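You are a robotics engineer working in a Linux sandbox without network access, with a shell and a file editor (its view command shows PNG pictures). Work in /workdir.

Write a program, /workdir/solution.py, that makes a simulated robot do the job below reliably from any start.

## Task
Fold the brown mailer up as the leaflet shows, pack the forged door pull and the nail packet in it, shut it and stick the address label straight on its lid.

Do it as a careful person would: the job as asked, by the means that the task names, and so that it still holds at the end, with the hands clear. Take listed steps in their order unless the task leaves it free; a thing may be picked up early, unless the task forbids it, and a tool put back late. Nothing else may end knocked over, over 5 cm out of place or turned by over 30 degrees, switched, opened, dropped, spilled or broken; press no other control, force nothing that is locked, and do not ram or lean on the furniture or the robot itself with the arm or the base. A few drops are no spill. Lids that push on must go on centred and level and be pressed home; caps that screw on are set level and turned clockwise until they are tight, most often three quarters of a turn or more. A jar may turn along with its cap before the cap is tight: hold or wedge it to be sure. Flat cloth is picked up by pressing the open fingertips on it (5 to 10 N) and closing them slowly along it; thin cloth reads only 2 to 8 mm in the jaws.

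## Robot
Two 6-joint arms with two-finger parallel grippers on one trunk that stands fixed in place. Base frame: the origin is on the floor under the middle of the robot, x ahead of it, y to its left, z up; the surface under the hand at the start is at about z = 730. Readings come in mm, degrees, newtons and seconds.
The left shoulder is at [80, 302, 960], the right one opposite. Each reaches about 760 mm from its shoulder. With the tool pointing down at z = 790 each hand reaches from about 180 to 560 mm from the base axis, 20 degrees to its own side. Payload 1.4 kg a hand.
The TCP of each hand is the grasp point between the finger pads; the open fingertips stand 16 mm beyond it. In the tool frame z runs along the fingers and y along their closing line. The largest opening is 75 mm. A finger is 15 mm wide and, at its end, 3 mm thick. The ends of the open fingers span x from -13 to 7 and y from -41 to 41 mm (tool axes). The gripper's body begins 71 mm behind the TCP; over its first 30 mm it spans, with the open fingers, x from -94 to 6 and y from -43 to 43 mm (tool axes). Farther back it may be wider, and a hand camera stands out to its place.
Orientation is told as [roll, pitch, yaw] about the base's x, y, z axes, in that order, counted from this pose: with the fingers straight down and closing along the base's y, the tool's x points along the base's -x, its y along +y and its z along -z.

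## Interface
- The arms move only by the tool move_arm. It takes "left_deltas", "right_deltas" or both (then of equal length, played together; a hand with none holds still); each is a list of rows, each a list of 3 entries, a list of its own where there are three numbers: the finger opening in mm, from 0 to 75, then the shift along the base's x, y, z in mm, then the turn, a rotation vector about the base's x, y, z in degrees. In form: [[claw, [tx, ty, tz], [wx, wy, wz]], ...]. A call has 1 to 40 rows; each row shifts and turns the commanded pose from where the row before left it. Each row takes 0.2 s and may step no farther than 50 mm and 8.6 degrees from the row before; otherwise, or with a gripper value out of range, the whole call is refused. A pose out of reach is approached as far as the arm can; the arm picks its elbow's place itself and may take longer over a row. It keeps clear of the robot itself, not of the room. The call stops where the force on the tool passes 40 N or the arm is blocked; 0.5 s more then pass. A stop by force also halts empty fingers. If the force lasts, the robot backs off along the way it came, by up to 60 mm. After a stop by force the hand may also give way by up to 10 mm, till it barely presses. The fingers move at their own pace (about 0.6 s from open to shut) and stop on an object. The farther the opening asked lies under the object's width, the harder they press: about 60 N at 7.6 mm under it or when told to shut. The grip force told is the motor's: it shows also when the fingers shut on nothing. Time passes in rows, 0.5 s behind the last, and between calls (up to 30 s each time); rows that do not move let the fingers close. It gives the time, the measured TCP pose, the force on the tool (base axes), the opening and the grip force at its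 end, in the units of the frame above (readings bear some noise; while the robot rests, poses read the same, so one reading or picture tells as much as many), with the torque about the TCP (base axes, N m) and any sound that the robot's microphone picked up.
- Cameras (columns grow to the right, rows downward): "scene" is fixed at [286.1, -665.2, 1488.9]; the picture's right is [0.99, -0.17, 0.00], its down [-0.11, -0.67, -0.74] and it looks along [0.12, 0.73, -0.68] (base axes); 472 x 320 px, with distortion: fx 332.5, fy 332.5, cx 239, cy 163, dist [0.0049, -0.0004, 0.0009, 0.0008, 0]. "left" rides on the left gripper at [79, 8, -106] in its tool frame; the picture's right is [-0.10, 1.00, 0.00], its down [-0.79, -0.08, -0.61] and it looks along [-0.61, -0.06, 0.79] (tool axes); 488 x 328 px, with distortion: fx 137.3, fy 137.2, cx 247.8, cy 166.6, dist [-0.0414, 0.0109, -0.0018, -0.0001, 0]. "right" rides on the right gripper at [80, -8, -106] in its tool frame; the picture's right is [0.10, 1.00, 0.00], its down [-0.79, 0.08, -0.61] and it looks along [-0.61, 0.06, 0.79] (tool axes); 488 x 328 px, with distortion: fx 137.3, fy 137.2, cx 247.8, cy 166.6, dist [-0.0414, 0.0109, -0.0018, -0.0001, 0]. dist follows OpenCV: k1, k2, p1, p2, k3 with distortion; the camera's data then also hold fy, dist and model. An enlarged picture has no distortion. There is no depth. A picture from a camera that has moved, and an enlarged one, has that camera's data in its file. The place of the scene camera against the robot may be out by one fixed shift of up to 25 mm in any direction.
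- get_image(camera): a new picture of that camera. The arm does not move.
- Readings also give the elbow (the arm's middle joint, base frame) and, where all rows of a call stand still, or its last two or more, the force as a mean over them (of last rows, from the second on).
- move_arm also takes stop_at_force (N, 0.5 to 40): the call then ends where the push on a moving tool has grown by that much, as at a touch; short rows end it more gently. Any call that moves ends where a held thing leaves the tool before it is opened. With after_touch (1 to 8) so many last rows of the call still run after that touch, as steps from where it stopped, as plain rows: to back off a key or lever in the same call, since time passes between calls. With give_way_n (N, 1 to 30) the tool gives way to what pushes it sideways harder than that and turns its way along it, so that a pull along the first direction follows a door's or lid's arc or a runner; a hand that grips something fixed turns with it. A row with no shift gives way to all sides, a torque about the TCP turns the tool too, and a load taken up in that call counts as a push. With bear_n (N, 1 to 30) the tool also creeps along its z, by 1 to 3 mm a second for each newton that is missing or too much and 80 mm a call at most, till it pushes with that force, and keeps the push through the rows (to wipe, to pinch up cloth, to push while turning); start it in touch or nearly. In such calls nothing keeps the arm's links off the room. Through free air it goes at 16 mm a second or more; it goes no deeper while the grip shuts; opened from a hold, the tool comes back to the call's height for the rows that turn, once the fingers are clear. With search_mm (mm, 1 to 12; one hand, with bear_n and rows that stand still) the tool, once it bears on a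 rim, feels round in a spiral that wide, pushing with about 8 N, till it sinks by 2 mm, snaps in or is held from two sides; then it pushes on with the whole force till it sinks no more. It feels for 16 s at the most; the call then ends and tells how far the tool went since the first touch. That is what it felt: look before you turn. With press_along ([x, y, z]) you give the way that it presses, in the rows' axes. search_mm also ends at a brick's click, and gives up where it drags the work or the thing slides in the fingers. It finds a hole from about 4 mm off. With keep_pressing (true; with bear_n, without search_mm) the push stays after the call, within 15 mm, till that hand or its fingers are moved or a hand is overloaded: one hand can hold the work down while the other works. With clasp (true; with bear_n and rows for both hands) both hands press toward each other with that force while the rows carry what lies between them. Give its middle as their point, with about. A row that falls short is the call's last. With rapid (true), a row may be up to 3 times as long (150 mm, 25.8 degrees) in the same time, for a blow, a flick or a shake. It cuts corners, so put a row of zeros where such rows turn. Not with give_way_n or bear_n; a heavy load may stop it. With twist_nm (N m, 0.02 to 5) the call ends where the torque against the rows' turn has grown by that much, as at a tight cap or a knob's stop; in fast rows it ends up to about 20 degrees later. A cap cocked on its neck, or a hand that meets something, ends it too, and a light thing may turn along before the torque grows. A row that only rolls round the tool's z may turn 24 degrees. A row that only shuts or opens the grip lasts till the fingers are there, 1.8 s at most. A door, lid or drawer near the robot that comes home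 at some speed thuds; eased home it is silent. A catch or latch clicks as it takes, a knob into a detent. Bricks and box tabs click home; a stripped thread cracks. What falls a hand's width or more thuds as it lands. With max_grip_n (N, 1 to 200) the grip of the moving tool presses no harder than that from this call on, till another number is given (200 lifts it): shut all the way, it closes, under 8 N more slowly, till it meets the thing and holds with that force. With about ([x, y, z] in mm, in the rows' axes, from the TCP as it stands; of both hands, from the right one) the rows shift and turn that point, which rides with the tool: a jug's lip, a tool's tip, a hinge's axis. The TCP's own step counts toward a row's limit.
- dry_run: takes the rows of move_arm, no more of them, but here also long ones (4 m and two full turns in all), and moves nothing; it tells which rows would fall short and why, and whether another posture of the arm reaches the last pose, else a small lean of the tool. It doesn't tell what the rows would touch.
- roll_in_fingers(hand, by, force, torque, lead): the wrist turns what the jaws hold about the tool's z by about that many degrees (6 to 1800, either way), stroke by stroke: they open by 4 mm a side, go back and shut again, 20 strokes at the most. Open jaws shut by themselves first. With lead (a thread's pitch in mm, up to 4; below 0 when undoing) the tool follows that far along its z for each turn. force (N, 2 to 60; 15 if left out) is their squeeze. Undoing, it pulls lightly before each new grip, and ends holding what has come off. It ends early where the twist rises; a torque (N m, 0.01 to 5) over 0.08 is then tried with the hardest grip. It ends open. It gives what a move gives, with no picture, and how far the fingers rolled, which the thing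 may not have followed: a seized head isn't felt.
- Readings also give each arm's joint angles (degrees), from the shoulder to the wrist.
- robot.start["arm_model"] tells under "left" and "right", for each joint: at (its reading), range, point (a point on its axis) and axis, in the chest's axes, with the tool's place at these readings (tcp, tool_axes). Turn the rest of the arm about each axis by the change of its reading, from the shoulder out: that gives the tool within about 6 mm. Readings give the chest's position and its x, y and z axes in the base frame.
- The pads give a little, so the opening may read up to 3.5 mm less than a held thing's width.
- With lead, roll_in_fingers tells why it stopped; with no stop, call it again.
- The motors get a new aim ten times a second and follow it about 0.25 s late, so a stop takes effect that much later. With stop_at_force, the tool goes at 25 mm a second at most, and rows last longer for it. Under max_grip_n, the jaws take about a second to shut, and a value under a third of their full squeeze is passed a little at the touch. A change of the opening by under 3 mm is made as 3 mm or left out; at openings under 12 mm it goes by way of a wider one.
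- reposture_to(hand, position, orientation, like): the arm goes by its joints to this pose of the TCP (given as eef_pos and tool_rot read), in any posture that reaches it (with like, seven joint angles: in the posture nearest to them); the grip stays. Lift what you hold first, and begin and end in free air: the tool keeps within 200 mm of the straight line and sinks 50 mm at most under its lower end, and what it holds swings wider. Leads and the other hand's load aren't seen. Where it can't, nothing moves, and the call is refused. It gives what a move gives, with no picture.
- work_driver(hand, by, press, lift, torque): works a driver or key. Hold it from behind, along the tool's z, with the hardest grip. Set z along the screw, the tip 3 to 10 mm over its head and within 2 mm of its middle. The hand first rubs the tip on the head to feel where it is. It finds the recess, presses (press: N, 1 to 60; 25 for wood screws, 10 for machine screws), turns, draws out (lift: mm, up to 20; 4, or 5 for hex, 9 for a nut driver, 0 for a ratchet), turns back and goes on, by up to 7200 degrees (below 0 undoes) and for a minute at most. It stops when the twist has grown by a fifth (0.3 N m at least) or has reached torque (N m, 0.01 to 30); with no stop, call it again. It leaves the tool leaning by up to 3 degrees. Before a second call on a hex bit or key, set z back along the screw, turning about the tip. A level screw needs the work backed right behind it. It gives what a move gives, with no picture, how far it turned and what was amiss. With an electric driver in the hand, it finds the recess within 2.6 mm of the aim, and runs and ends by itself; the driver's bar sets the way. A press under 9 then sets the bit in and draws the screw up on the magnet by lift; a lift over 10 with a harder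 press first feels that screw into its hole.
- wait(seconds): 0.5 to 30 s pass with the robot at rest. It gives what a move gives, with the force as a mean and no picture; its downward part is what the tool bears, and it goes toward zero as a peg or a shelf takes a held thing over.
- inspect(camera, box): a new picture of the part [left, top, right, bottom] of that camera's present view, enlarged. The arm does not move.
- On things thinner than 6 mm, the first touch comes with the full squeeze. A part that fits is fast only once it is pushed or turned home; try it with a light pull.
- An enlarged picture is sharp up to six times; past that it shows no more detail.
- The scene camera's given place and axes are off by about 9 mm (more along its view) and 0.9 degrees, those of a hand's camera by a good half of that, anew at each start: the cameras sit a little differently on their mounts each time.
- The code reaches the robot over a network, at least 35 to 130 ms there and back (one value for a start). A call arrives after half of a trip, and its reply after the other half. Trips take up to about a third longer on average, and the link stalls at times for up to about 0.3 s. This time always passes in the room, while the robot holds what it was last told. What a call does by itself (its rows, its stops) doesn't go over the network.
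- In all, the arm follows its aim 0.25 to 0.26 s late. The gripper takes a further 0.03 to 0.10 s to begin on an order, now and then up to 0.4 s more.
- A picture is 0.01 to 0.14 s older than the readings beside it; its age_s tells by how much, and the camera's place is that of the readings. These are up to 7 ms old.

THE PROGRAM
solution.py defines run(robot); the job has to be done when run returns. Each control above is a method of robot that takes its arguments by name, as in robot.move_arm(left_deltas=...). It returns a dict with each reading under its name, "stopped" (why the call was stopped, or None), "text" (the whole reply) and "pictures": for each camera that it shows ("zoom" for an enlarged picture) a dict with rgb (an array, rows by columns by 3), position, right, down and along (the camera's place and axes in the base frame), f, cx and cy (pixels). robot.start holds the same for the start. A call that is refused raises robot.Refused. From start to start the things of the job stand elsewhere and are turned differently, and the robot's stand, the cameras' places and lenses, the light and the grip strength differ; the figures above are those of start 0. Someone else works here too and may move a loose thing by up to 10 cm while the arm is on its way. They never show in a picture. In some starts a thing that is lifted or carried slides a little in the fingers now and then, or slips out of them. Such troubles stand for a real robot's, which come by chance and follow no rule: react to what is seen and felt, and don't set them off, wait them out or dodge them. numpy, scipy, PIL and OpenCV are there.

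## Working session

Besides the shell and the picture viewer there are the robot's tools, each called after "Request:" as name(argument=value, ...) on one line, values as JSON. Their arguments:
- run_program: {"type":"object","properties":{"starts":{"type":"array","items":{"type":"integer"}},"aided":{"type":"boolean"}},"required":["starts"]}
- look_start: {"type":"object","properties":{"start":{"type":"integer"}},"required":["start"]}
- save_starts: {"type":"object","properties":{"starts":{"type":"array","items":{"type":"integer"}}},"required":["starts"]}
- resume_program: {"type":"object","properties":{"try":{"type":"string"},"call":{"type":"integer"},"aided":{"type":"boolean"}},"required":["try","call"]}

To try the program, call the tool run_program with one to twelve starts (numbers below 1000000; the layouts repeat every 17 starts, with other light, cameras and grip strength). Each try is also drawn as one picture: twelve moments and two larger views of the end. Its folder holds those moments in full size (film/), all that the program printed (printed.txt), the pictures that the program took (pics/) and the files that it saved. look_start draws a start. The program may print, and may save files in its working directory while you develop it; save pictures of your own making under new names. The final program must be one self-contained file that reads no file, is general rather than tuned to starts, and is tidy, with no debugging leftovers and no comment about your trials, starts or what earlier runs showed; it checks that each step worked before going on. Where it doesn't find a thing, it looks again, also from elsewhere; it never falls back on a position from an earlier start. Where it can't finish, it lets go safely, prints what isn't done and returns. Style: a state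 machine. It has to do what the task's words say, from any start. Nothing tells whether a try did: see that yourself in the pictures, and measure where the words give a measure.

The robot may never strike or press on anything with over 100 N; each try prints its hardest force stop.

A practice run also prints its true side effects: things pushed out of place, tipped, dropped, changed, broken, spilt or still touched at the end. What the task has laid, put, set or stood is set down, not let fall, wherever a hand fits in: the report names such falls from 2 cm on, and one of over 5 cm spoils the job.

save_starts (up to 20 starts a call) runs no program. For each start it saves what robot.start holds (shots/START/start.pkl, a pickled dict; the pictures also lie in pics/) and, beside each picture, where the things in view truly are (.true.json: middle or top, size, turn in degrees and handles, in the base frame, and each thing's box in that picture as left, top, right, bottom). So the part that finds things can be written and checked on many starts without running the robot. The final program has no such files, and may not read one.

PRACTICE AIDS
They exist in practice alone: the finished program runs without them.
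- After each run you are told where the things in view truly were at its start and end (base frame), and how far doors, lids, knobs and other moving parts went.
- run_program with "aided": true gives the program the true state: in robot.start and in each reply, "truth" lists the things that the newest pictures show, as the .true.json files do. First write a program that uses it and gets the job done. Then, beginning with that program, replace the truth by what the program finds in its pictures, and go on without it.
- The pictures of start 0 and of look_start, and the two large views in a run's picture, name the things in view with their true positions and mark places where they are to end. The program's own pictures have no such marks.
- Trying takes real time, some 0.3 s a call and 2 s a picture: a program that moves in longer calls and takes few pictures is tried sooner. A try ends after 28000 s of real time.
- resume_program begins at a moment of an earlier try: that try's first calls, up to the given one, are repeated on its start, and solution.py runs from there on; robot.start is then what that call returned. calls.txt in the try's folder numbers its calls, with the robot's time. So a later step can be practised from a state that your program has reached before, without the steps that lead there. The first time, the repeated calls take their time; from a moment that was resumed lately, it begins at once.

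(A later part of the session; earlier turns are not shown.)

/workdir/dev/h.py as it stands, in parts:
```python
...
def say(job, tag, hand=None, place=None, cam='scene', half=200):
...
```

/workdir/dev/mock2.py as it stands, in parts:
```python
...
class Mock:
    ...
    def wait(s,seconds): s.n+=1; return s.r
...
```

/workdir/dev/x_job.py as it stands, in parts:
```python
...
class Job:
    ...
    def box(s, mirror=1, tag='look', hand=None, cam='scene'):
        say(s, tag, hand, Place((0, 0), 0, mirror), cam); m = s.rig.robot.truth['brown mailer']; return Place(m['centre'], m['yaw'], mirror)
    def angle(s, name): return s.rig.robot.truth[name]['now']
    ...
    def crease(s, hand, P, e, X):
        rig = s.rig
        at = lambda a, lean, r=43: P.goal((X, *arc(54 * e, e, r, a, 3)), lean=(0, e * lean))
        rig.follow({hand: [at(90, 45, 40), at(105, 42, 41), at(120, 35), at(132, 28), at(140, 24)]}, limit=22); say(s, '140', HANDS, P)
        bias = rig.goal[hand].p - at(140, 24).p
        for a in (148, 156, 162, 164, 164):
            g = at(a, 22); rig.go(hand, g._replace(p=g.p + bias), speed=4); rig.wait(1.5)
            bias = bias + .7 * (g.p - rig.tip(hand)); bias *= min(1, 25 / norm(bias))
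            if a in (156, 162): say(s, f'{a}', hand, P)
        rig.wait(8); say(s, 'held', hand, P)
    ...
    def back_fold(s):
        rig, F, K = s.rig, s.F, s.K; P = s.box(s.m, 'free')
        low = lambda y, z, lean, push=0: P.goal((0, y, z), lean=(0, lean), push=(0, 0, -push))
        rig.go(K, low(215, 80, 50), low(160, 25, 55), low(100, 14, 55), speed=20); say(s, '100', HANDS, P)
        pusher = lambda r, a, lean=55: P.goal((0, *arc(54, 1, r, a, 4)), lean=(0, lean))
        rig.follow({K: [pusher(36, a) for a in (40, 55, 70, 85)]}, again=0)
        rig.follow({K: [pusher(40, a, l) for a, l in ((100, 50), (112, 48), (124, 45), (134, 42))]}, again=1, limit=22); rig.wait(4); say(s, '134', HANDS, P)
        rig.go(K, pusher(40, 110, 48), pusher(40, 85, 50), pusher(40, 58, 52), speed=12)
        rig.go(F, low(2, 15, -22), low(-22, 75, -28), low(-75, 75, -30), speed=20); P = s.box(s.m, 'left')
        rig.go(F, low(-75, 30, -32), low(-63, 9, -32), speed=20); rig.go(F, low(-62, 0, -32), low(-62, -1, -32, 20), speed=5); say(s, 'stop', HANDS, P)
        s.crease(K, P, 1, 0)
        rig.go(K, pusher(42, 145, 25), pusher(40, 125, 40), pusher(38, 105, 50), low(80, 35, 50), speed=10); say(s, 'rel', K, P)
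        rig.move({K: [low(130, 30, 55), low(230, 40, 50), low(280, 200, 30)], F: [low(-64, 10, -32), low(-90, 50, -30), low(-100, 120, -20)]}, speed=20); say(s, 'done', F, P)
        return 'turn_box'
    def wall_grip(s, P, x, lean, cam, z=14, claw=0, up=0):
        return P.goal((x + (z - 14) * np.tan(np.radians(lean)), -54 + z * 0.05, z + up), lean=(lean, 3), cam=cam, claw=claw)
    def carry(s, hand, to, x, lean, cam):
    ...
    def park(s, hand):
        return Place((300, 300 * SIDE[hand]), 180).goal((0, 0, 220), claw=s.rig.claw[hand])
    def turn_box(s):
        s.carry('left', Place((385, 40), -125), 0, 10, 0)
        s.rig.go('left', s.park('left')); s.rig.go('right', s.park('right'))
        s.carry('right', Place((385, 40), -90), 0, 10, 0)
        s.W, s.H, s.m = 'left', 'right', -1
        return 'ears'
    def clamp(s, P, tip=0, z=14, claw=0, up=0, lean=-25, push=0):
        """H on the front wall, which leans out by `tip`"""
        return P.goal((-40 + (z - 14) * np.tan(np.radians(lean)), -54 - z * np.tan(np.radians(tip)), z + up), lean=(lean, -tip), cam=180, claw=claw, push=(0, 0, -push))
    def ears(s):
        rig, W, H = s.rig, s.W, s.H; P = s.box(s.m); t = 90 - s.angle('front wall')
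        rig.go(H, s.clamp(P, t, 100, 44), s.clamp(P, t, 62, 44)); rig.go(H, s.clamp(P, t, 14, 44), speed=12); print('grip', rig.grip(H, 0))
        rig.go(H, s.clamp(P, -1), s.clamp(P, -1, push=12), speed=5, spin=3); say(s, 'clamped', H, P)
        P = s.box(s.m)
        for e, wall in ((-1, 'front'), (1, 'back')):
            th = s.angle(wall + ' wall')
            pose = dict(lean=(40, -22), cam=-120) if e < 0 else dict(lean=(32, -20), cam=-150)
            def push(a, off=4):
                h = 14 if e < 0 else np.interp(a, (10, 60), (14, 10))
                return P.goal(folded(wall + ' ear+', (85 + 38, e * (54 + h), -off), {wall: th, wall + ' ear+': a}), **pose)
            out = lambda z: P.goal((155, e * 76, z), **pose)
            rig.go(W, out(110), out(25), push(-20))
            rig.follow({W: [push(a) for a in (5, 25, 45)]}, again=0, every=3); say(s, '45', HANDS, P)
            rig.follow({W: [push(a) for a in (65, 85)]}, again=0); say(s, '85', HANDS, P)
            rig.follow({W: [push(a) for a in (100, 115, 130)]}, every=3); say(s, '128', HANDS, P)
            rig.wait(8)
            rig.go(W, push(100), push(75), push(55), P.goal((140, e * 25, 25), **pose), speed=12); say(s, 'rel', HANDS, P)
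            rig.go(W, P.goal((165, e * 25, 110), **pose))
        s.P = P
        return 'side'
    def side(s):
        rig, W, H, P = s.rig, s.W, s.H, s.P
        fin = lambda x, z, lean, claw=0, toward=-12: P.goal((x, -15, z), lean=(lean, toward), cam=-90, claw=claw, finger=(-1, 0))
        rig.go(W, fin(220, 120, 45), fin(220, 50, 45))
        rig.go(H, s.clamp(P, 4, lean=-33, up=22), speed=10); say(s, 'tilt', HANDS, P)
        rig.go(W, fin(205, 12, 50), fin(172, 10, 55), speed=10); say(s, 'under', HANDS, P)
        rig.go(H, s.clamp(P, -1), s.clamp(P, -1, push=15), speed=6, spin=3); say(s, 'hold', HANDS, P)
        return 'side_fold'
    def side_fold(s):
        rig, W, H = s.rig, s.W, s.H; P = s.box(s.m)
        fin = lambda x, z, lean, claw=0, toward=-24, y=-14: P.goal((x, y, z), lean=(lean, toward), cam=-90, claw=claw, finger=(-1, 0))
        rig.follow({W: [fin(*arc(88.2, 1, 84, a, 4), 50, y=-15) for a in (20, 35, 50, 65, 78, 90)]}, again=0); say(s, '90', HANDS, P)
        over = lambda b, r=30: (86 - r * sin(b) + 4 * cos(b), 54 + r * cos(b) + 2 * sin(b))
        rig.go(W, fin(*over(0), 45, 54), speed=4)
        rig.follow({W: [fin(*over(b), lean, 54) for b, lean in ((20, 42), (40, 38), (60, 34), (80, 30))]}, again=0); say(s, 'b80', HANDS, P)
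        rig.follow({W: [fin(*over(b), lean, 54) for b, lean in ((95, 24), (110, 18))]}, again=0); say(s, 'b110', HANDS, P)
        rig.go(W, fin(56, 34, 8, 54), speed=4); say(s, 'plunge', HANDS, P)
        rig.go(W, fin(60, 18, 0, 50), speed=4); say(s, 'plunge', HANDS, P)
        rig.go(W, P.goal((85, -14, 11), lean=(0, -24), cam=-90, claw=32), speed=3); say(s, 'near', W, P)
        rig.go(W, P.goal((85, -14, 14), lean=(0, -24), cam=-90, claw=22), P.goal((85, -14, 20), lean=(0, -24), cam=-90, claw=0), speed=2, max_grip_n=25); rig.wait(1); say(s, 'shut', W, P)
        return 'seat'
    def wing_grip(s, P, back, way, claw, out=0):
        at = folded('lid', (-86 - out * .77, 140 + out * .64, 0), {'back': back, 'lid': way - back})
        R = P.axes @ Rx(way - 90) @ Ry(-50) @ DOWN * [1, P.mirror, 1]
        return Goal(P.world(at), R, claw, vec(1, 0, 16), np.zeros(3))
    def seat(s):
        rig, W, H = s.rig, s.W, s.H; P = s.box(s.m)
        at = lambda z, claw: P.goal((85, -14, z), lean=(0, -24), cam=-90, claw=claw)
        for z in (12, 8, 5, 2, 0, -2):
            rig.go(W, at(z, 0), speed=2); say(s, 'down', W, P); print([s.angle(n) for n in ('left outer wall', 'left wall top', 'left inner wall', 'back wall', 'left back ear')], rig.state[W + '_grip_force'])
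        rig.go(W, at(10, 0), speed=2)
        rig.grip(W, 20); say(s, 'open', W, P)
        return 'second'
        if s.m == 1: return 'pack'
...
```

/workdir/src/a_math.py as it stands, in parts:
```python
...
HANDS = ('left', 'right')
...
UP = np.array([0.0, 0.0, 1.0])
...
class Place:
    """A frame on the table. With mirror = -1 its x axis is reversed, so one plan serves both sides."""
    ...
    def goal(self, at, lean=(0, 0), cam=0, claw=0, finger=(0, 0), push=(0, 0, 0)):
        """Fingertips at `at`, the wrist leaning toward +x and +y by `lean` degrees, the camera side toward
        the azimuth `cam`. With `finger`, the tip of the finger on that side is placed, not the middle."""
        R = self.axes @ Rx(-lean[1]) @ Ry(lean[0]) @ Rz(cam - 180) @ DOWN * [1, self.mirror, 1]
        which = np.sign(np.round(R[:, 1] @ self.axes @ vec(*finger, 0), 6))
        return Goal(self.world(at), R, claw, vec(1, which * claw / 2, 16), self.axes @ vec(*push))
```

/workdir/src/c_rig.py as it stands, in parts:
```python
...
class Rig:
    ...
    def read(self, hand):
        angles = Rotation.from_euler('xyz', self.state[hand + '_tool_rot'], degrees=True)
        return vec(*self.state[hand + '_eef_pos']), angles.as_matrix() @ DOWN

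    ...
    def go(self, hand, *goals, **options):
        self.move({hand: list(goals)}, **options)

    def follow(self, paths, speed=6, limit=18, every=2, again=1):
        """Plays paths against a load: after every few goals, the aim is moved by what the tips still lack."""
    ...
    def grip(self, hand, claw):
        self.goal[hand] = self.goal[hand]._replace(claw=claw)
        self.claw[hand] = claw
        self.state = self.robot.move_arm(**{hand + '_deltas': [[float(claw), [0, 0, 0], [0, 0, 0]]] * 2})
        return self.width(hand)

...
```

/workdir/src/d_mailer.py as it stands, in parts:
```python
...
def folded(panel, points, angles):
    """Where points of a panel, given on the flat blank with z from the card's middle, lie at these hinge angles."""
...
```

View /workdir/v/m.png

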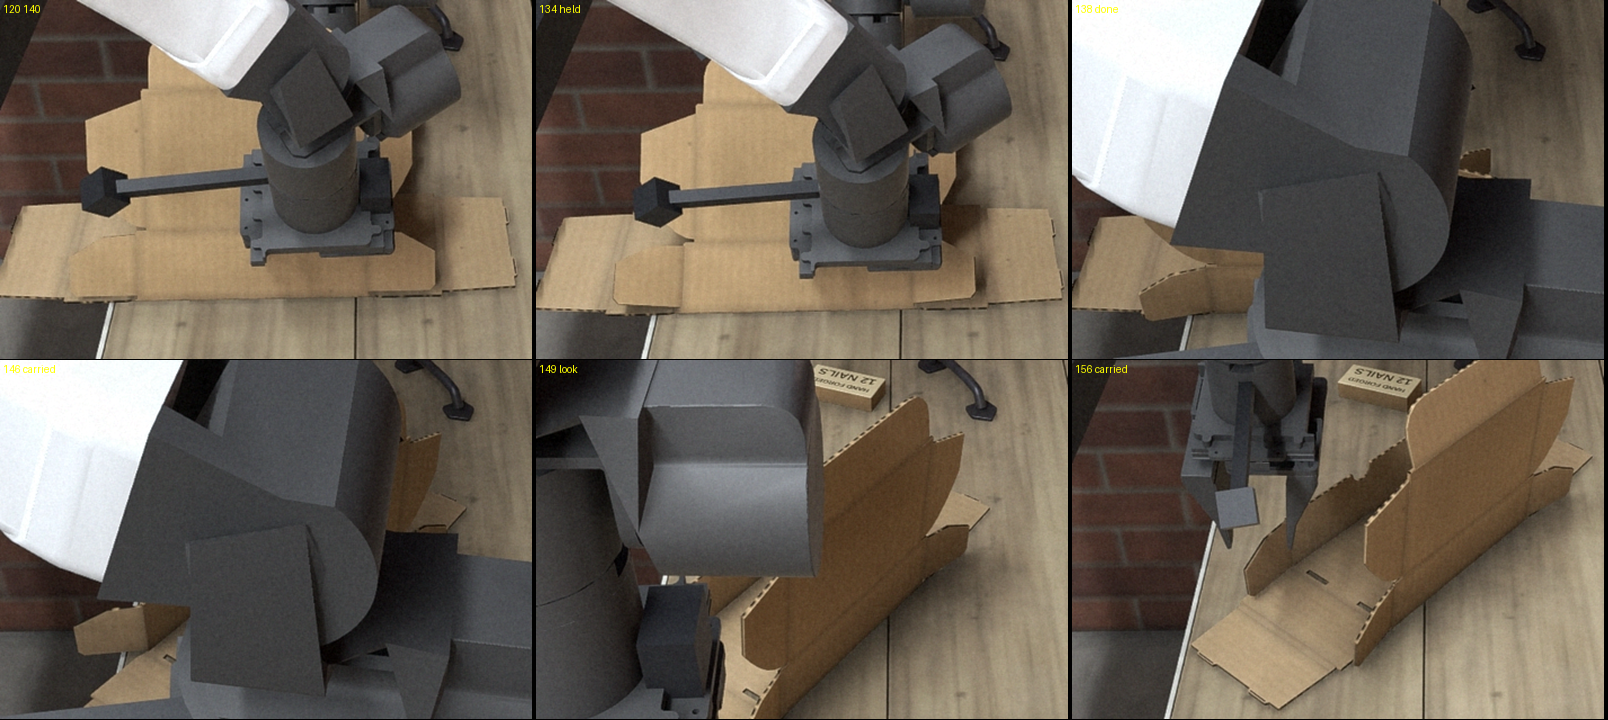

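```bash
cd /workdir; python3 - <<'E'
s=open('dev/x_job.py').read()
s=s.replace("""        bias = rig.goal[hand].p - at(140, 24).p
""","""        P = s.box(s.m); rig.follow({hand: [at(140, 24)]}, limit=22)
        bias = rig.goal[hand].p - at(140, 24).p
""")
s=s.replace("low(-75, 30, -32), low(-63, 9, -32), speed=20); rig.go(F, low(-62, 0, -32), low(-62, -1, -32, 20), speed=5)","low(-75, 30, -32), low(-60, 9, -32), speed=20); rig.go(F, low(-58, 0, -32), low(-58, -1, -32, 20), speed=5)")
s=s.replace("-54 + z * 0.05, z + up), lean=(lean, 3)","-54.5, z + up), lean=(lean, -2)")
s=s.replace("""s.rig.go('right', s.park('right'))
""","""s.rig.go('right', s.park('right'), Place((230, -80), 180).goal((0, 0, 240)))
""")
a=s.index('    def ears(s):'); b=s.index('    def side(s):')
s=s[:a]+'''    def ears(s):
        rig, W, H = s.rig, s.W, s.H; P = s.box(s.m); t = 90 - s.angle('front wall')
        rig.go(H, s.clamp(P, t, 100, 44), s.clamp(P, t, 62, 44)); rig.go(H, s.clamp(P, t, 14, 44), speed=12); print('grip', rig.grip(H, 0))
        rig.go(H, s.clamp(P, -1), s.clamp(P, -1, push=12), speed=5, spin=3); say(s, 'clamped', H, P)
        rig.go(W, P.goal((200, -90, 200), lean=(25, -10), cam=-120))
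        for e, wall in ((-1, 'front'), (1, 'back')):
            P = s.box(s.m); th = s.angle(wall + ' wall'); a0 = s.angle(f"{'left' if s.m < 0 else 'right'} {wall} ear") - 22
            pose = dict(lean=(40, -22), cam=-120) if e < 0 else dict(lean=(32, -20), cam=-150)
            def push(a, off=4, r=38, up=0):
                h = 14 if e < 0 else np.interp(a, (10, 60), (14, 10))
                return P.goal(folded(wall + ' ear+', (85 + r, e * (54 + h), -off), {wall: th, wall + ' ear+': a}) + up * UP, **pose)
            if e < 0: rig.go(W, push(a0, up=90), push(a0))
            else: rig.go(W, P.goal((175, 60, 90), **pose), push(a0 + 15, r=75, up=8), push(a0, r=55), push(a0))
            rig.follow({W: [push(a) for a in np.arange(a0 + 25, 50, 22)]}, again=0, every=3); say(s, '45', HANDS, P)
            rig.follow({W: [push(a) for a in (65, 85)]}, again=0); say(s, '85', HANDS, P)
            rig.follow({W: [push(a) for a in (100, 115, 130, 145)]}, every=2); say(s, '145', HANDS, P)
            rig.wait(9)
            rig.go(W, push(120), push(100), push(75), push(55), P.goal((140, e * 25, 25), **pose), speed=12); say(s, 'rel', HANDS, P)
            rig.go(W, P.goal((165, e * 25, 110), **pose))
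        s.P = P
        return 'side'
'''+s[b:]
a=s.index("        rig.go(W, P.goal((85, -14, 11), lean=(0, -24), cam=-90, claw=32)")
s=s[:a]+'''        return 'seat'
    def seat(s):
        rig, W, H = s.rig, s.W, s.H; P = s.box(s.m)
        at = lambda z, claw: P.goal((85, -10, z), lean=(0, -24), cam=-90, claw=claw)
        rig.go(W, at(11, 32), speed=3); say(s, 'near', W, P)
        rig.go(W, at(12, 22), at(15, 0), speed=2, max_grip_n=25); rig.wait(1); say(s, 'shut', W, P)
        for z in (11, 7):
            rig.go(W, at(z, 0), speed=2); say(s, 'down', W, P)
        rig.go(W, at(11, 0), speed=2)
        rig.grip(W, 40); say(s, 'open', W, P)
        return 'second'
    def second(s): return None
'''
open('dev/x_job.py','w').write(s)
E
STOP=second ./b 053_start9 99; python3 dev/mock2.py
```

```text
 []
mock 230 calls 271 sMOCK 168 [166] {'body left': (-6, '')}
MOCK 169 [168] {'body left': (-3, '')}
```

Request:
resume_program(try="053_start9", call=99, aided=true)

```text
start 9: the program ran to its end; ended at 323 s after 132 calls; force stops 0; side effects: pc box front is still touched; picture: runs/056_start9/film.png
truly, at the start (base frame, mm): brown mailer middle [415.0, 78.0, 731.0], turned -111.0 degrees; forged door pull middle [519.0, 365.0, 744.0], turned 118.0 degrees; brown mailer inside top [419.0, 77.0, 733.0], turned -111.0 degrees; nail packet middle [407.0, 354.0, 739.0], turned 157.0 degrees; address label middle [586.0, -218.0, 805.0], turned -87.0 degrees; brown mailer left front ear middle [381.0, 207.0, 731.0], turned to -0.0 degrees (shut 90.0, open 0.0); brown mailer right front ear middle [303.0, 5.0, 731.0], turned to -0.0 degrees (shut 90.0, open 0.0); brown mailer left inner wall middle [477.0, 238.0, 731.0], turned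 to 0.0 degrees (shut 90.0, open 0.0); brown mailer right inner wall middle [353.0, -82.0, 731.0], turned to 0.0 degrees (shut 90.0, open 0.0); brown mailer left wall top middle [466.0, 211.0, 731.0], turned to 0.0 degrees (shut 90.0, open 0.0); brown mailer right wall top middle [363.0, -55.0, 731.0], turned to 0.0 degrees (shut 90.0, open 0.0); brown mailer left outer wall middle [456.0, 184.0, 731.0], turned to -0.0 degrees (shut 90.0, open 0.0); brown mailer right outer wall middle [374.0, -28.0, 731.0], turned to -0.0 degrees (shut 90.0, open 0.0); brown mailer front wall middle [341.0, 107.0, 731.0], turned to 0.0 degrees (shut 90.0, open 0.0); brown mailer right back ear middle [449.0, -51.0, 731.0], turned to 0.0 degrees (shut 90.0, open 0.0); brown mailer left back ear middle [527.0, 151.0, 731.0], turned to 0.0 degrees (shut 90.0, open 0.0)
truly, at the end (base frame, mm): brown mailer middle [397.0, 46.0, 732.0], turned -91.0 degrees; forged door pull middle [519.0, 365.0, 744.0], turned 118.0 degrees; brown mailer inside top [401.0, 46.0, 733.0], turned -91.0 degrees; nail packet middle [407.0, 354.0, 739.0], turned 157.0 degrees; address label middle [586.0, -218.0, 805.0], turned -87.0 degrees; brown mailer left outer wall middle [398.0, 135.0, 757.0], turned to 89.6 degrees (shut 90.0, open 0.0); brown mailer left inner wall middle [398.0, 128.0, 759.0], turned to 103.6 degrees (shut 90.0, open 0.0); brown mailer left front ear middle [368.0, 132.0, 756.0], turned to 89.5 degrees (shut 90.0, open 0.0); brown mailer left wall top middle [398.0, 132.0, 783.0], turned to 75.3 degrees (shut 90.0, open 0.0); brown mailer left back ear middle [430.0, 131.0, 757.0], turned to 89.5 degrees (shut 90.0, open 0.0); brown mailer front wall middle [343.0, 47.0, 757.0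], turned to 89.9 degrees (shut 90.0, open 0.0); brown mailer right front ear middle [326.0, -54.0, 756.0], turned to -45.0 degrees (shut 90.0, open 0.0); brown mailer right outer wall middle [396.0, -68.0, 732.0], turned to 1.1 degrees (shut 90.0, open 0.0); brown mailer back wall middle [453.0, 46.0, 757.0], turned to 86.1 degrees (shut 90.0, open 0.0); brown mailer right wall top middle [396.0, -96.0, 733.0], turned to 1.1 degrees (shut 90.0, open 0.0); brown mailer left lid wing middle [469.0, 141.0, 835.0], turned to -1.1 degrees (shut 90.0, open 0.0)
truly, parts that move: brown mailer left front ear turns from 90 (shut) to 0 (open) degrees: -0 at the start, -62.9 to 149.7 on the way, 89.5 at the end; brown mailer right front ear turns from 90 (shut) to 0 (open) degrees: -0 at the start, -45.2 to -0 on the way, -45 at the end; brown mailer left inner wall turns from 90 (shut) to 0 (open) degrees: 0 at the start, 0 to 109 on the way, 103.6 at the end; brown mailer right inner wall turns from 90 (shut) to 0 (open) degrees: 0 at the start, 0 to 0.7 on the way, 0.7 at the end; brown mailer left wall top turns from 90 (shut) to 0 (open) degrees: 0 at the start, 0 to 98.6 on the way, 75.3 at the end; brown mailer right wall top turns from 90 (shut) to 0 (open) degrees: 0 at the start, 0 to 1.1 on the way, 1.1 at the end; brown mailer left outer wall turns from 90 (shut) to 0 (open) degrees: -0 at the start, -0 to 90.5 on the way, 89.6 at the end; brown mailer right outer wall turns from 90 (shut) to 0 (open) degrees: -0 at the start, -0 to 2.2 on the way, 1.1 at the end
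1] F[-1  0  2] g0.0 r[-45.2 -54.5  33. ][-43 -52  34] F[ 3  4 -3] g2.0 | lfe89 rfe-45 fw83 rbe-37 lbe80 bw86 tf7 l-10 [391, 42, 751] -91 7
#201 295s under l[174.6  -9.    9.1][174  -9  10] F[ 0 -1  3] g0.0 r[-43.5 -54.5  33.5][-42 -53  34] F[ 4  3 -3] g2.0 | lfe89 rfe-45 fw83 rbe-37 lbe80 bw86 tf7 l-10 [391, 43, 752] -90 8
#203 297s hold l[170.3 -16.5   8. ][170 -17   8] F[ 1 -2  3] g0.0 r[-43.4 -55.5  12.9][-37 -50  19] F[ 2  1 18] g2.0 | lfe89 rfe-45 liw6 lwt7 low12 fw90 rbe-37 lbe80 bw86 tf7 l-10 [397, 47, 733] -91 1
== side_fold @203
#204 297s look | lfe89 rfe-45 liw6 lwt7 low12 fw90 rbe-37 lbe80 bw86 tf7 l-10 [397, 47, 733] -91 1
#208 304s 90 l[ 92.4 -14.8  85.9][ 93 -11  86] F[ 2  6 -2] g0.0 r[-43.2 -55.6  13. ][-39 -52  17] F[-1  0 16] g2.0 | lfe89 rfe-45 liw6 lwt7 low83 fw90 rbe-37 lbe88 bw84 tf7 l-10 [397, 47, 732] -90 
#212 309s b80 l[ 58.6 -14.5  61.6][ 59 -13  63] F[2 1 3] g53.4 r[-43.4 -54.6  12.9][-39 -51  17] F[ 1 -1 16] g2.0 | lfe90 rfe-45 liw12 lwt65 low90 fw90 rbe-37 lbe90 bw84 tf7 l-10 [397, 46, 731] -91 
#214 310s b110 l[ 52.3 -13.2  47.3][ 53 -15  46] F[ 1 -2  0] g53.6 r[-43.4 -54.6  12.8][-40 -51  17] F[-1 -1 15] g2.0 | lfe90 rfe-45 liw12 lwt92 low90 fw90 rbe-37 lbe90 bw84 tf7 l-10 [397, 46, 731] -91 
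#216 312s plunge l[ 50.6 -10.5  37.5][ 51 -12  37] F[ 2 -5  5] g53.6 r[-43.4 -54.6  12.8][-39 -51  17] F[ 1 -1 15] g2.0 | lfe90 rfe-45 liw22 lwt96 low90 fw90 rbe-37 lbe90 bw85 tf7 l-10 [397, 46, 731] -91 
#218 313s plunge l[53.5 -7.8 21.3][54 -9 21] F[ 2 -3  4] g49.6 r[-43.3 -54.6  12.9][-39 -51  17] F[-1 -1 17] g2.0 | lfe90 rfe-45 liw42 lwt98 low90 fw90 rbe-37 lbe90 bw86 tf7 l-10 [397, 46, 731] -91 
== seat @218
#219 313s look | lfe90 rfe-45 liw42 lwt98 low90 fw90 rbe-37 lbe90 bw86 tf7 l-10 [397, 46, 731] -91 
#221 314s near l[79.1 -6.9 11.5][79 -8 11] F[ 0 -4  5] g31.9 | lfe90 rfe-45 liw58 lwt99 low90 fw90 rbe-37 lbe90 bw86 tf7 l-10 [397, 46, 731] -91 
#224 317s shut l[83.9 -7.3 12.4][82 -4 14] F[-2  5 -1] g8.7 | lfe90 rfe-45 liw109 lwt71 low90 fw90 rbe-37 lbe90 bw86 tf7 l-10 [397, 46, 732] -91 
#226 318s down l[83.8 -7.9 11.5][82 -4 14] F[0 2 8] g8.7 | lfe90 rfe-45 liw109 lwt71 low90 fw90 rbe-37 lbe90 bw86 tf7 l-10 [397, 46, 732] -91 
#228 320s down l[84.8 -7.2 10.3][82 -3 14] F[ 0 -2 17] g8.7 | lfe90 rfe-45 liw109 lwt71 low90 fw90 rbe-37 lbe90 bw86 tf7 l-10 [397, 46, 731] -91 
#231 323s open l[83.9 -6.8 11.8][84 -7 12] F[0 0 0] g39.7 | lfe90 rfe-45 liw104 lwt75 low90 fw90 rbe-37 lbe90 bw86 tf7 l-10 [397, 46, 732] -91 
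== second @231
```

```bash
cd /workdir; sed -n '/== back_fold/,/== side_fold/p' runs/056_start9/printed.txt | cut -c1-210; ./pv 056_start9 3 1.1 218 221 231; grep -i -n "click" runs/056_start9/*.txt | head
```

```text
== back_fold @99
#100 139s free | lfe-45 rfe-45 fw96 bw41 tf9 l12 [383, 28, 731] -179 
#102 143s 100 l[ 6.2  1.9 -2.2][1 7 5] F[-1 -2 25] g0.0 r[ 3.2 99.4 18.2][ 3 99 19] F[1 1 4] g0.0 | lfe-45 rfe-45 fw96 bw42 tf9 l12 [383, 28, 731] -179 
#109 155s 134 l[ 6.1  1.7 -2.2][1 6 4] F[ 0 -3 26] g0.0 r[ 1.3 31.5 33.3][ 3 33 33] F[ 4 12  8] g0.0 | lfe-45 rfe-45 fw96 bw123 tf9 l-18 llw-3 [383, 28, 731] -179 
#112 159s left | lfe-45 rfe-45 fw96 bw67 tf9 [382, 29, 731] -179 
#115 163s stop l[  0.6 -62.2  -3.8][ -3 -61   0] F[ 0 -8 23] g0.0 r[-0.9 80.4 34.1][ 1 80 35] F[4 0 4] g0.0 | lfe-45 rfe-45 fw96 bw67 tf9 [382, 29, 731] -179 
#120 169s 140 l[ -1.2 -54.   -3.8][ -6 -52   1] F[-1 -7 22] g0.0 r[-1.8 31.4 31. ][-4 30 33] F[-1  0  4] g0.0 | lfe-45 rfe-45 fw96 bw128 tf9 [380, 37, 731] -179 
#121 169s look | lfe-45 rfe-45 fw96 bw128 tf9 [380, 37, 731] -179 
#128 177s 156 r[ 0.2 23.1 23.5][ 0 25 24] F[ 0 11 10] g0.0 | lfe-45 rfe-45 fw96 rbe-13 lbe-13 bw142 tf9 l-5 [379, 38, 731] -179 
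#131 180s 162 r[ 0.6 20.7 20.7][ 0 23 23] F[ 0 13 15] g0.0 | lfe-45 rfe-45 fw96 rbe-24 lbe-24 bw147 tf9 l-11 [379, 38, 731] -179 
#137 195s held r[ 0.5 16.3 13.9][-2 18 17] F[-3 12 16] g0.0 | lfe-45 rfe-45 fw96 rbe-69 lbe-69 bw160 tf7 l-29 [379, 38, 731] -179 
#139 198s rel r[-4.3 87.8 33.5][-6 88 33] F[-3 -1 -3] g0.0 | lfe-45 rfe-45 fw96 rbe-37 lbe-37 bw95 tf7 l-10 [379, 37, 731] -179 
#141 202s done l[ -5.9 -91.  118.4][ -6 -91 117] F[ 0  1 -4] g0.0 | lfe-45 rfe-45 fw96 rbe-37 lbe-37 bw95 tf7 l-10 [379, 37, 731] -179 
== turn_box @141
#142 202s look | lfe-45 rfe-45 fw96 rbe-37 lbe-37 bw95 tf7 l-10 [379, 37, 731] -179 
grip 2.0
#149 212s carried | lfe-45 rfe-45 fw89 rbe-37 lbe-37 bw93 tf7 l-10 [382, 39, 731] -127 
#152 218s look | lfe-45 rfe-45 fw89 rbe-37 lbe-37 bw93 tf7 l-10 [382, 39, 731] -127 
grip 2.0
#159 228s carried | lfe-45 rfe-45 fw87 rbe-37 lbe-37 bw92 tf7 l-10 [386, 43, 731] -91 
== ears @159
#160 228s look | lfe-45 rfe-45 fw87 rbe-37 lbe-37 bw92 tf7 l-10 [386, 43, 731] -91 
grip 2.0
#165 234s clamped r[-43.8 -55.   13.3][-40 -52  17] F[ 1  0 13] g2.0 | lfe-45 rfe-45 fw89 rbe-37 lbe-37 bw92 tf7 l-10 [391, 45, 732] -91 
#167 236s look | lfe-45 rfe-45 fw90 rbe-37 lbe-37 bw92 tf7 l-10 [391, 45, 732] -91 
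#171 243s 45 l[116.7 -34.9  14.8][116 -37  15] F[ 0 -3  4] g0.0 r[-42.9 -55.9  13.2][-39 -53  17] F[ 1 -1 13] g2.0 | lfe38 rfe-45 fw89 rbe-37 lbe-37 bw92 tf7 l-10 [393, 43, 732] -92 
#173 245s 85 l[ 95.  -21.3  16.3][ 95 -23  16] F[ 3 -4  4] g0.0 r[-42.7 -55.9  13.2][-39 -53  16] F[-1 -1 13] g2.0 | lfe74 rfe-45 fw89 rbe-37 lbe-37 bw92 tf7 l-10 [393, 43, 732] -92 
#177 248s 145 l[ 57.3 -30.5  14.2][ 58 -28  14] F[ 1  5 -6] g0.0 r[-42.8 -56.   13.2][-40 -54  16] F[-1 -1 12] g2.0 | lfe149 rfe-45 fw89 rbe-37 lbe-37 bw92 tf7 l-10 [393, 43, 732] -92 
#180 261s rel l[142.5 -23.3  22.1][143 -24  21] F[-1  0 -5] g0.0 r[-41.7 -56.8  13.2][-39 -54  16] F[-1 -1 12] g2.0 | lfe89 rfe-45 fw90 rbe-37 lbe-37 bw92 tf7 l-10 [393, 43, 732] -91 
#182 262s look | lfe89 rfe-45 fw90 rbe-37 lbe-37 bw92 tf7 l-10 [393, 43, 732] -91 
#186 269s 45 l[120.8  38.4  14.2][122  41  14] F[ 1  5 -5] g0.0 r[-41.6 -56.9  13.2][-38 -54  17] F[-1  0 13] g2.0 | lfe89 rfe-45 fw90 rbe-37 lbe33 bw91 tf7 l-10 [393, 43, 732] -91 
#188 271s 85 l[93.2 14.9  8.2][94 17  8] F[ 2  5 -4] g0.0 r[-41.5 -57.   13.2][-38 -54  16] F[-1  0 12] g2.0 | lfe89 rfe-45 fw90 rbe-37 lbe84 bw91 tf7 l-10 [393, 43, 732] -91 
#192 274s 145 l[55.6 29.1 11.1][55 30 12] F[1 0 2] g0.0 r[-41.4 -57.1  13.2][-38 -54  16] F[-1  0 12] g2.0 | lfe89 rfe-45 fw90 rbe-37 lbe139 bw86 tf7 l-10 [393, 43, 732] -91 
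#195 287s rel l[141.1  30.5  22.1][141  30  21] F[-1  1 -4] g0.0 r[-41.4 -57.1  13.2][-38 -54  16] F[-1  0 12] g2.0 | lfe89 rfe-45 fw90 rbe-37 lbe80 bw86 tf7 l-10 [393, 43, 732] -91 
== side @196
#199 293s tilt l[221.1 -10.2  50.1][221 -10  51] F[-1  0  2] g0.0 r[-45.2 -54.5  33. ][-43 -52  34] F[ 3  4 -3] g2.0 | lfe89 rfe-45 fw83 rbe-37 lbe80 bw86 tf7 l-10 [391, 42, 751] -91 7
#201 295s under l[174.6  -9.    9.1][174  -9  10] F[ 0 -1  3] g0.0 r[-43.5 -54.5  33.5][-42 -53  34] F[ 4  3 -3] g2.0 | lfe89 rfe-45 fw83 rbe-37 lbe80 bw86 tf7 l-10 [391, 43, 752] -90 8
#203 297s hold l[170.3 -16.5   8. ][170 -17   8] F[ 1 -2  3] g0.0 r[-43.4 -55.5  12.9][-37 -50  19] F[ 2  1 18] g2.0 | lfe89 rfe-45 liw6 lwt7 low12 fw90 rbe-37 lbe80 bw86 tf7 l-10 [397, 47, 733] -91 1
== side_fold @203
```

View /workdir/v/m.png

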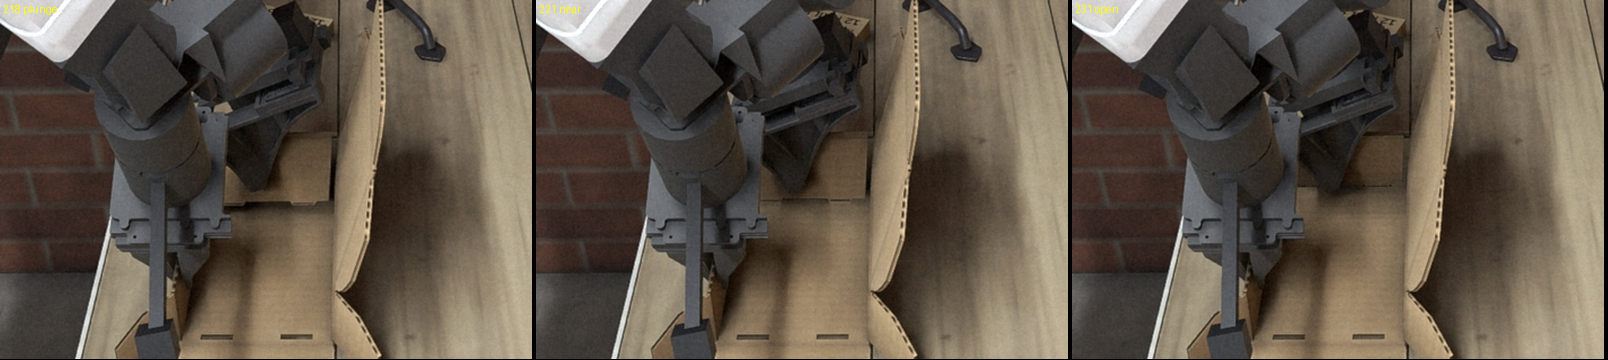

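```bash
cd /workdir
cat > dev/y1.py <<'E'
def second(s):
    rig, W, H = s.rig, s.W, s.H; P = s.box(s.m)
    at = lambda z, claw, push=0, x=85: P.goal((x, -10, z), lean=(0, -20), cam=-90, claw=claw, push=(0, 0, -push))
    rig.go(W, at(70, 40), speed=10); say(s, 'up', W, P); print(rig.state['text'])
    rig.go(W, at(68, 0, x=84), at(59, 0, x=84), speed=5)
    for z, f in ((55, 0), (54, 8), (53, 16), (52, 26)):
        rig.go(W, at(z, 0, f, 84), speed=2); say(s, 'press', W, P); print([k for k in rig.state if not k.startswith(('left', 'right'))], rig.state['text'][-120:].split('\n')[-1])
    rig.go(W, at(80, 0), speed=10); say(s, 'up', W, P)
Job.second = second
E
SRC="src/a_math.py src/b_arm.py src/c_rig.py src/d_mailer.py dev/x_job.py dev/y1.py" ./b 056_start9 231; python3 dev/mock2.py
```

```text
 []
mock 245 calls 334 s
```

Request:
resume_program(try="056_start9", call=231, aided=true)

```text
start 9: the program ran to its end; ended at 335 s after 14 calls; force stops 0; side effects: pc box front is still touched; picture: runs/057_start9/film.png
truly, at the start (base frame, mm): brown mailer middle [415.0, 78.0, 731.0], turned -111.0 degrees; forged door pull middle [519.0, 365.0, 744.0], turned 118.0 degrees; brown mailer inside top [419.0, 77.0, 733.0], turned -111.0 degrees; nail packet middle [407.0, 354.0, 739.0], turned 157.0 degrees; address label middle [586.0, -218.0, 805.0], turned -87.0 degrees; brown mailer left front ear middle [381.0, 207.0, 731.0], turned to -0.0 degrees (shut 90.0, open 0.0); brown mailer right front ear middle [303.0, 5.0, 731.0], turned to -0.0 degrees (shut 90.0, open 0.0); brown mailer left inner wall middle [477.0, 238.0, 731.0], turned to 0.0 degrees (shut 90.0, open 0.0); brown mailer right inner wall middle [353.0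, -82.0, 731.0], turned to 0.0 degrees (shut 90.0, open 0.0); brown mailer left wall top middle [466.0, 211.0, 731.0], turned to 0.0 degrees (shut 90.0, open 0.0); brown mailer right wall top middle [363.0, -55.0, 731.0], turned to 0.0 degrees (shut 90.0, open 0.0); brown mailer left outer wall middle [456.0, 184.0, 731.0], turned to -0.0 degrees (shut 90.0, open 0.0); brown mailer right outer wall middle [374.0, -28.0, 731.0], turned to -0.0 degrees (shut 90.0, open 0.0); brown mailer front wall middle [341.0, 107.0, 731.0], turned to 0.0 degrees (shut 90.0, open 0.0); brown mailer right back ear middle [449.0, -51.0, 731.0], turned to 0.0 degrees (shut 90.0, open 0.0); brown mailer left back ear middle [527.0, 151.0, 731.0], turned to 0.0 degrees (shut 90.0, open 0.0)
truly, at the end (base frame, mm): brown mailer middle [397.0, 46.0, 731.0], turned -91.0 degrees; forged door pull middle [519.0, 365.0, 744.0], turned 118.0 degrees; brown mailer inside top [401.0, 46.0, 733.0], turned -91.0 degrees; nail packet middle [407.0, 354.0, 739.0], turned 157.0 degrees; address label middle [586.0, -218.0, 805.0], turned -87.0 degrees; brown mailer left wall top middle [398.0, 132.0, 782.0], turned to 91.4 degrees (shut 90.0, open 0.0); brown mailer front wall middle [343.0, 47.0, 757.0], turned to 90.0 degrees (shut 90.0, open 0.0); brown mailer right front ear middle [326.0, -54.0, 756.0], turned to -45.0 degrees (shut 90.0, open 0.0); brown mailer left inner wall middle [398.0, 128.0, 757.0], turned to 87.8 degrees (shut 90.0, open 0.0); brown mailer left outer wall middle [398.0, 135.0, 757.0], turned to 89.4 degrees (shut 90.0, open 0.0); brown mailer left front ear middle [368.0, 132.0, 756.0], turned to 89.5 degrees (shut 90.0, open 0.0); brown mailer left lid wing middle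 [465.0, 141.0, 835.0], turned to -1.1 degrees (shut 90.0, open 0.0); brown mailer left back ear middle [430.0, 131.0, 756.0], turned to 89.4 degrees (shut 90.0, open 0.0); brown mailer right outer wall middle [396.0, -68.0, 732.0], turned to 1.0 degrees (shut 90.0, open 0.0); brown mailer right wall top middle [396.0, -96.0, 733.0], turned to 1.0 degrees (shut 90.0, open 0.0); brown mailer lid middle [464.0, 46.0, 834.0], turned to -10.0 degrees (shut 90.0, open 0.0)
truly, parts that move: brown mailer left front ear turns from 90 (shut) to 0 (open) degrees: -0 at the start, -62.9 to 149.7 on the way, 89.5 at the end; brown mailer right front ear turns from 90 (shut) to 0 (open) degrees: -0 at the start, -45.2 to -0 on the way, -45 at the end; brown mailer left inner wall turns from 90 (shut) to 0 (open) degrees: 0 at the start, 0 to 109 on the way, 87.8 at the end; brown mailer right inner wall turns from 90 (shut) to 0 (open) degrees: 0 at the start, 0 to 0.7 on the way, 0.7 at the end; brown mailer left wall top turns from 90 (shut) to 0 (open) degrees: 0 at the start, 0 to 98.6 on the way, 91.4 at the end; brown mailer right wall top turns from 90 (shut) to 0 (open) degrees: 0 at the start, 0 to 1.1 on the way, 1 at the end; brown mailer left outer wall turns from 90 (shut) to 0 (open) degrees: -0 at the start, -0 to 90.5 on the way, 89.4 at the end; brown mailer right outer wall turns from 90 (shut) to 0 (open) degrees: -0 at the start, -0 to 2.2 on the way, 1 at the end
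== second @231
#232 323s look | lfe90 rfe-45 liw104 lwt75 low90 fw90 rbe-37 lbe90 bw86 tf7 l-10 [397, 46, 732] -91 
#234 325s up l[86.  -6.3 66.6][86 -8 66] F[-1  0 -4] g39.7 | lfe90 rfe-45 liw103 lwt76 low90 fw90 rbe-37 lbe90 bw86 tf7 l-10 [397, 46, 732] -91 
t: 325.1
left_eef_pos: [388.6, 124.7, 818.3]
left_tool_rot: [-0.3, -22.6, 0.1]
left_wrist_force: [-0.3, -1.0, -3.7]
left_moment: [-0.01, -0.06, 0.08]
left_gripper_width: 39.7
left_grip_force: 0.0
left_joint angles: [29.7, 22.3, 0.0, 116.7, 20.9, 100.7, 27.8]
left_elbow: [165.0, 240.0, 1204.2]
right_eef_pos: [338.6, -0.9, 759.9]
right_tool_rot: [2.6, -25.3, 85.0]
right_wrist_force: [-0.7, 0.4, 16.0]
right_moment: [-0.17, -0.1, -0.04]
right_gripper_width: 2.0
right_grip_force: 56.3
right_joint angles: [43.3, 37.6, 0.0, 108.6, 16.2, 71.5, -39.4]
right_elbow: [192.0, -176.0, 1169.0]
left joints allow a turn about the tool's z of: [40.0, -90.0]
chest position: [-0.1, -0.1, 960.0]
chest axes: [[1.0, 0.0, 0.0002], [0.0, 1.0, 0.0], [-0.0002, 0.0, 1.0]]
#237 328s press l[85.7 -7.3 55.1][85 -7 55] F[ 0 -1  2] g0.0 | lfe90 rfe-45 liw102 lwt77 low90 fw90 rbe-37 lbe90 bw86 tf7 l-10 [397, 46, 732] -91 
['stopped', 'text', 't', 'chest position', 'chest axes', 'truth', 'pictures'] chest axes: [[1.0, 0.0, 0.0002], [0.0, 1.0, 0.0], [-0.0002, 0.0, 1.0]]
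   ~ 238 heard click, click
#239 329s press l[85.1 -8.1 52.8][84 -5 55] F[ 1 -2 12] g0.0 | lfe90 rfe-45 liw98 lwt81 low90 fw90 rbe-37 lbe90 bw88 tf7 l-10 [397, 46, 731] -91 
['stopped', 'text', 't', 'chest position', 'chest axes', 'heard', 'truth', 'pictures'] heard: click, click
#241 331s press l[84.6 -8.8 50.8][82 -4 56] F[ 1 -4 24] g0.0 | lfe90 rfe-45 liw90 lwt90 low90 fw90 rbe-37 lbe90 bw88 tf7 l-10 [397, 46, 731] -91 
['stopped', 'text', 't', 'chest position', 'chest axes', 'truth', 'pictures'] chest axes: [[1.0, 0.0, 0.0005], [0.0, 1.0, 0.0001], [-0.0005, -0.0001, 1.0]]
#243 333s press l[ 85.9 -13.   45.4][82 -6 52] F[ 0 -2 27] g0.0 | lfe90 rfe-45 liw88 lwt93 low90 fw90 rbe-37 lbe90 bw88 tf7 l-10 [397, 46, 731] -91 
['stopped', 'text', 't', 'chest position', 'chest axes', 'truth', 'pictures'] chest axes: [[1.0, 0.0, 0.0006], [0.0, 1.0, 0.0001], [-0.0006, -0.0001, 1.0]]
#245 335s up l[85.  -6.1 77. ][85 -7 76] F[ 0  1 -3] g0.0 | lfe90 rfe-45 liw88 lwt91 low89 fw90 rbe-37 lbe89 bw88 tf7 l-10 [397, 46, 731] -91 
== None @245
```

```bash
cd /workdir
python3 - <<'E'
s=open('dev/x_job.py').read()
a=s.index('    def seat(s):')
s=s[:a]+'''    def seat(s):
        rig, W, H = s.rig, s.W, s.H; P = s.box(s.m)
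        at = lambda z, claw, push=0, x=85: P.goal((x, -10, z), lean=(0, -22), cam=-90, claw=claw, push=(0, 0, -push))
        rig.go(W, at(11, 32), speed=3); say(s, 'near', W, P)
        rig.go(W, at(12, 22), at(15, 0), speed=2, max_grip_n=25); rig.wait(1); say(s, 'shut', W, P)
        rig.grip(W, 40); rig.go(W, at(70, 40), speed=10, max_grip_n=200); say(s, 'up', W, P)
        rig.go(W, at(68, 0, x=84), at(59, 0, x=84), speed=5)
        for z, f in ((54, 6), (53.5, 14)):
            rig.go(W, at(z, 0, f, 84), speed=2); say(s, 'press', W, P)
        rig.go(W, at(80, 0), speed=10)
        return 'second'
    def second(s):
        rig, W, H = s.rig, s.W, s.H; P = s.box(s.m)
        rig.go(H, s.clamp(P, -1), speed=5); rig.grip(H, 40); rig.go(H, s.clamp(P, 0, 100, 40)); say(s, 'free')
        rig.go(H, P.goal((-200, -90, 200), lean=(-25, -10), cam=-90))
        if s.m == 1: return 'pack'
        s.W, s.H, s.m = 'right', 'left', 1
        return 'ears'
'''
s=s.replace("h = 14 if e < 0 else np.interp(a, (10, 60), (14, 10))","h = 14 if e < 0 else np.interp(a, (10, 90, 145), (20, 15, 8))")
open('dev/x_job.py','w').write(s)
E
python3 - <<'E'
import pickle
f='/workdir/runs/057_start9/ck_245.pkl'; c=pickle.load(open(f,'rb')); c['state']='second'; pickle.dump(c,open(f,'wb'))
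E
STOP=pack ./b 057_start9 245; python3 dev/mock2.py
```

```text
 []
mock 331 calls 425 s
```

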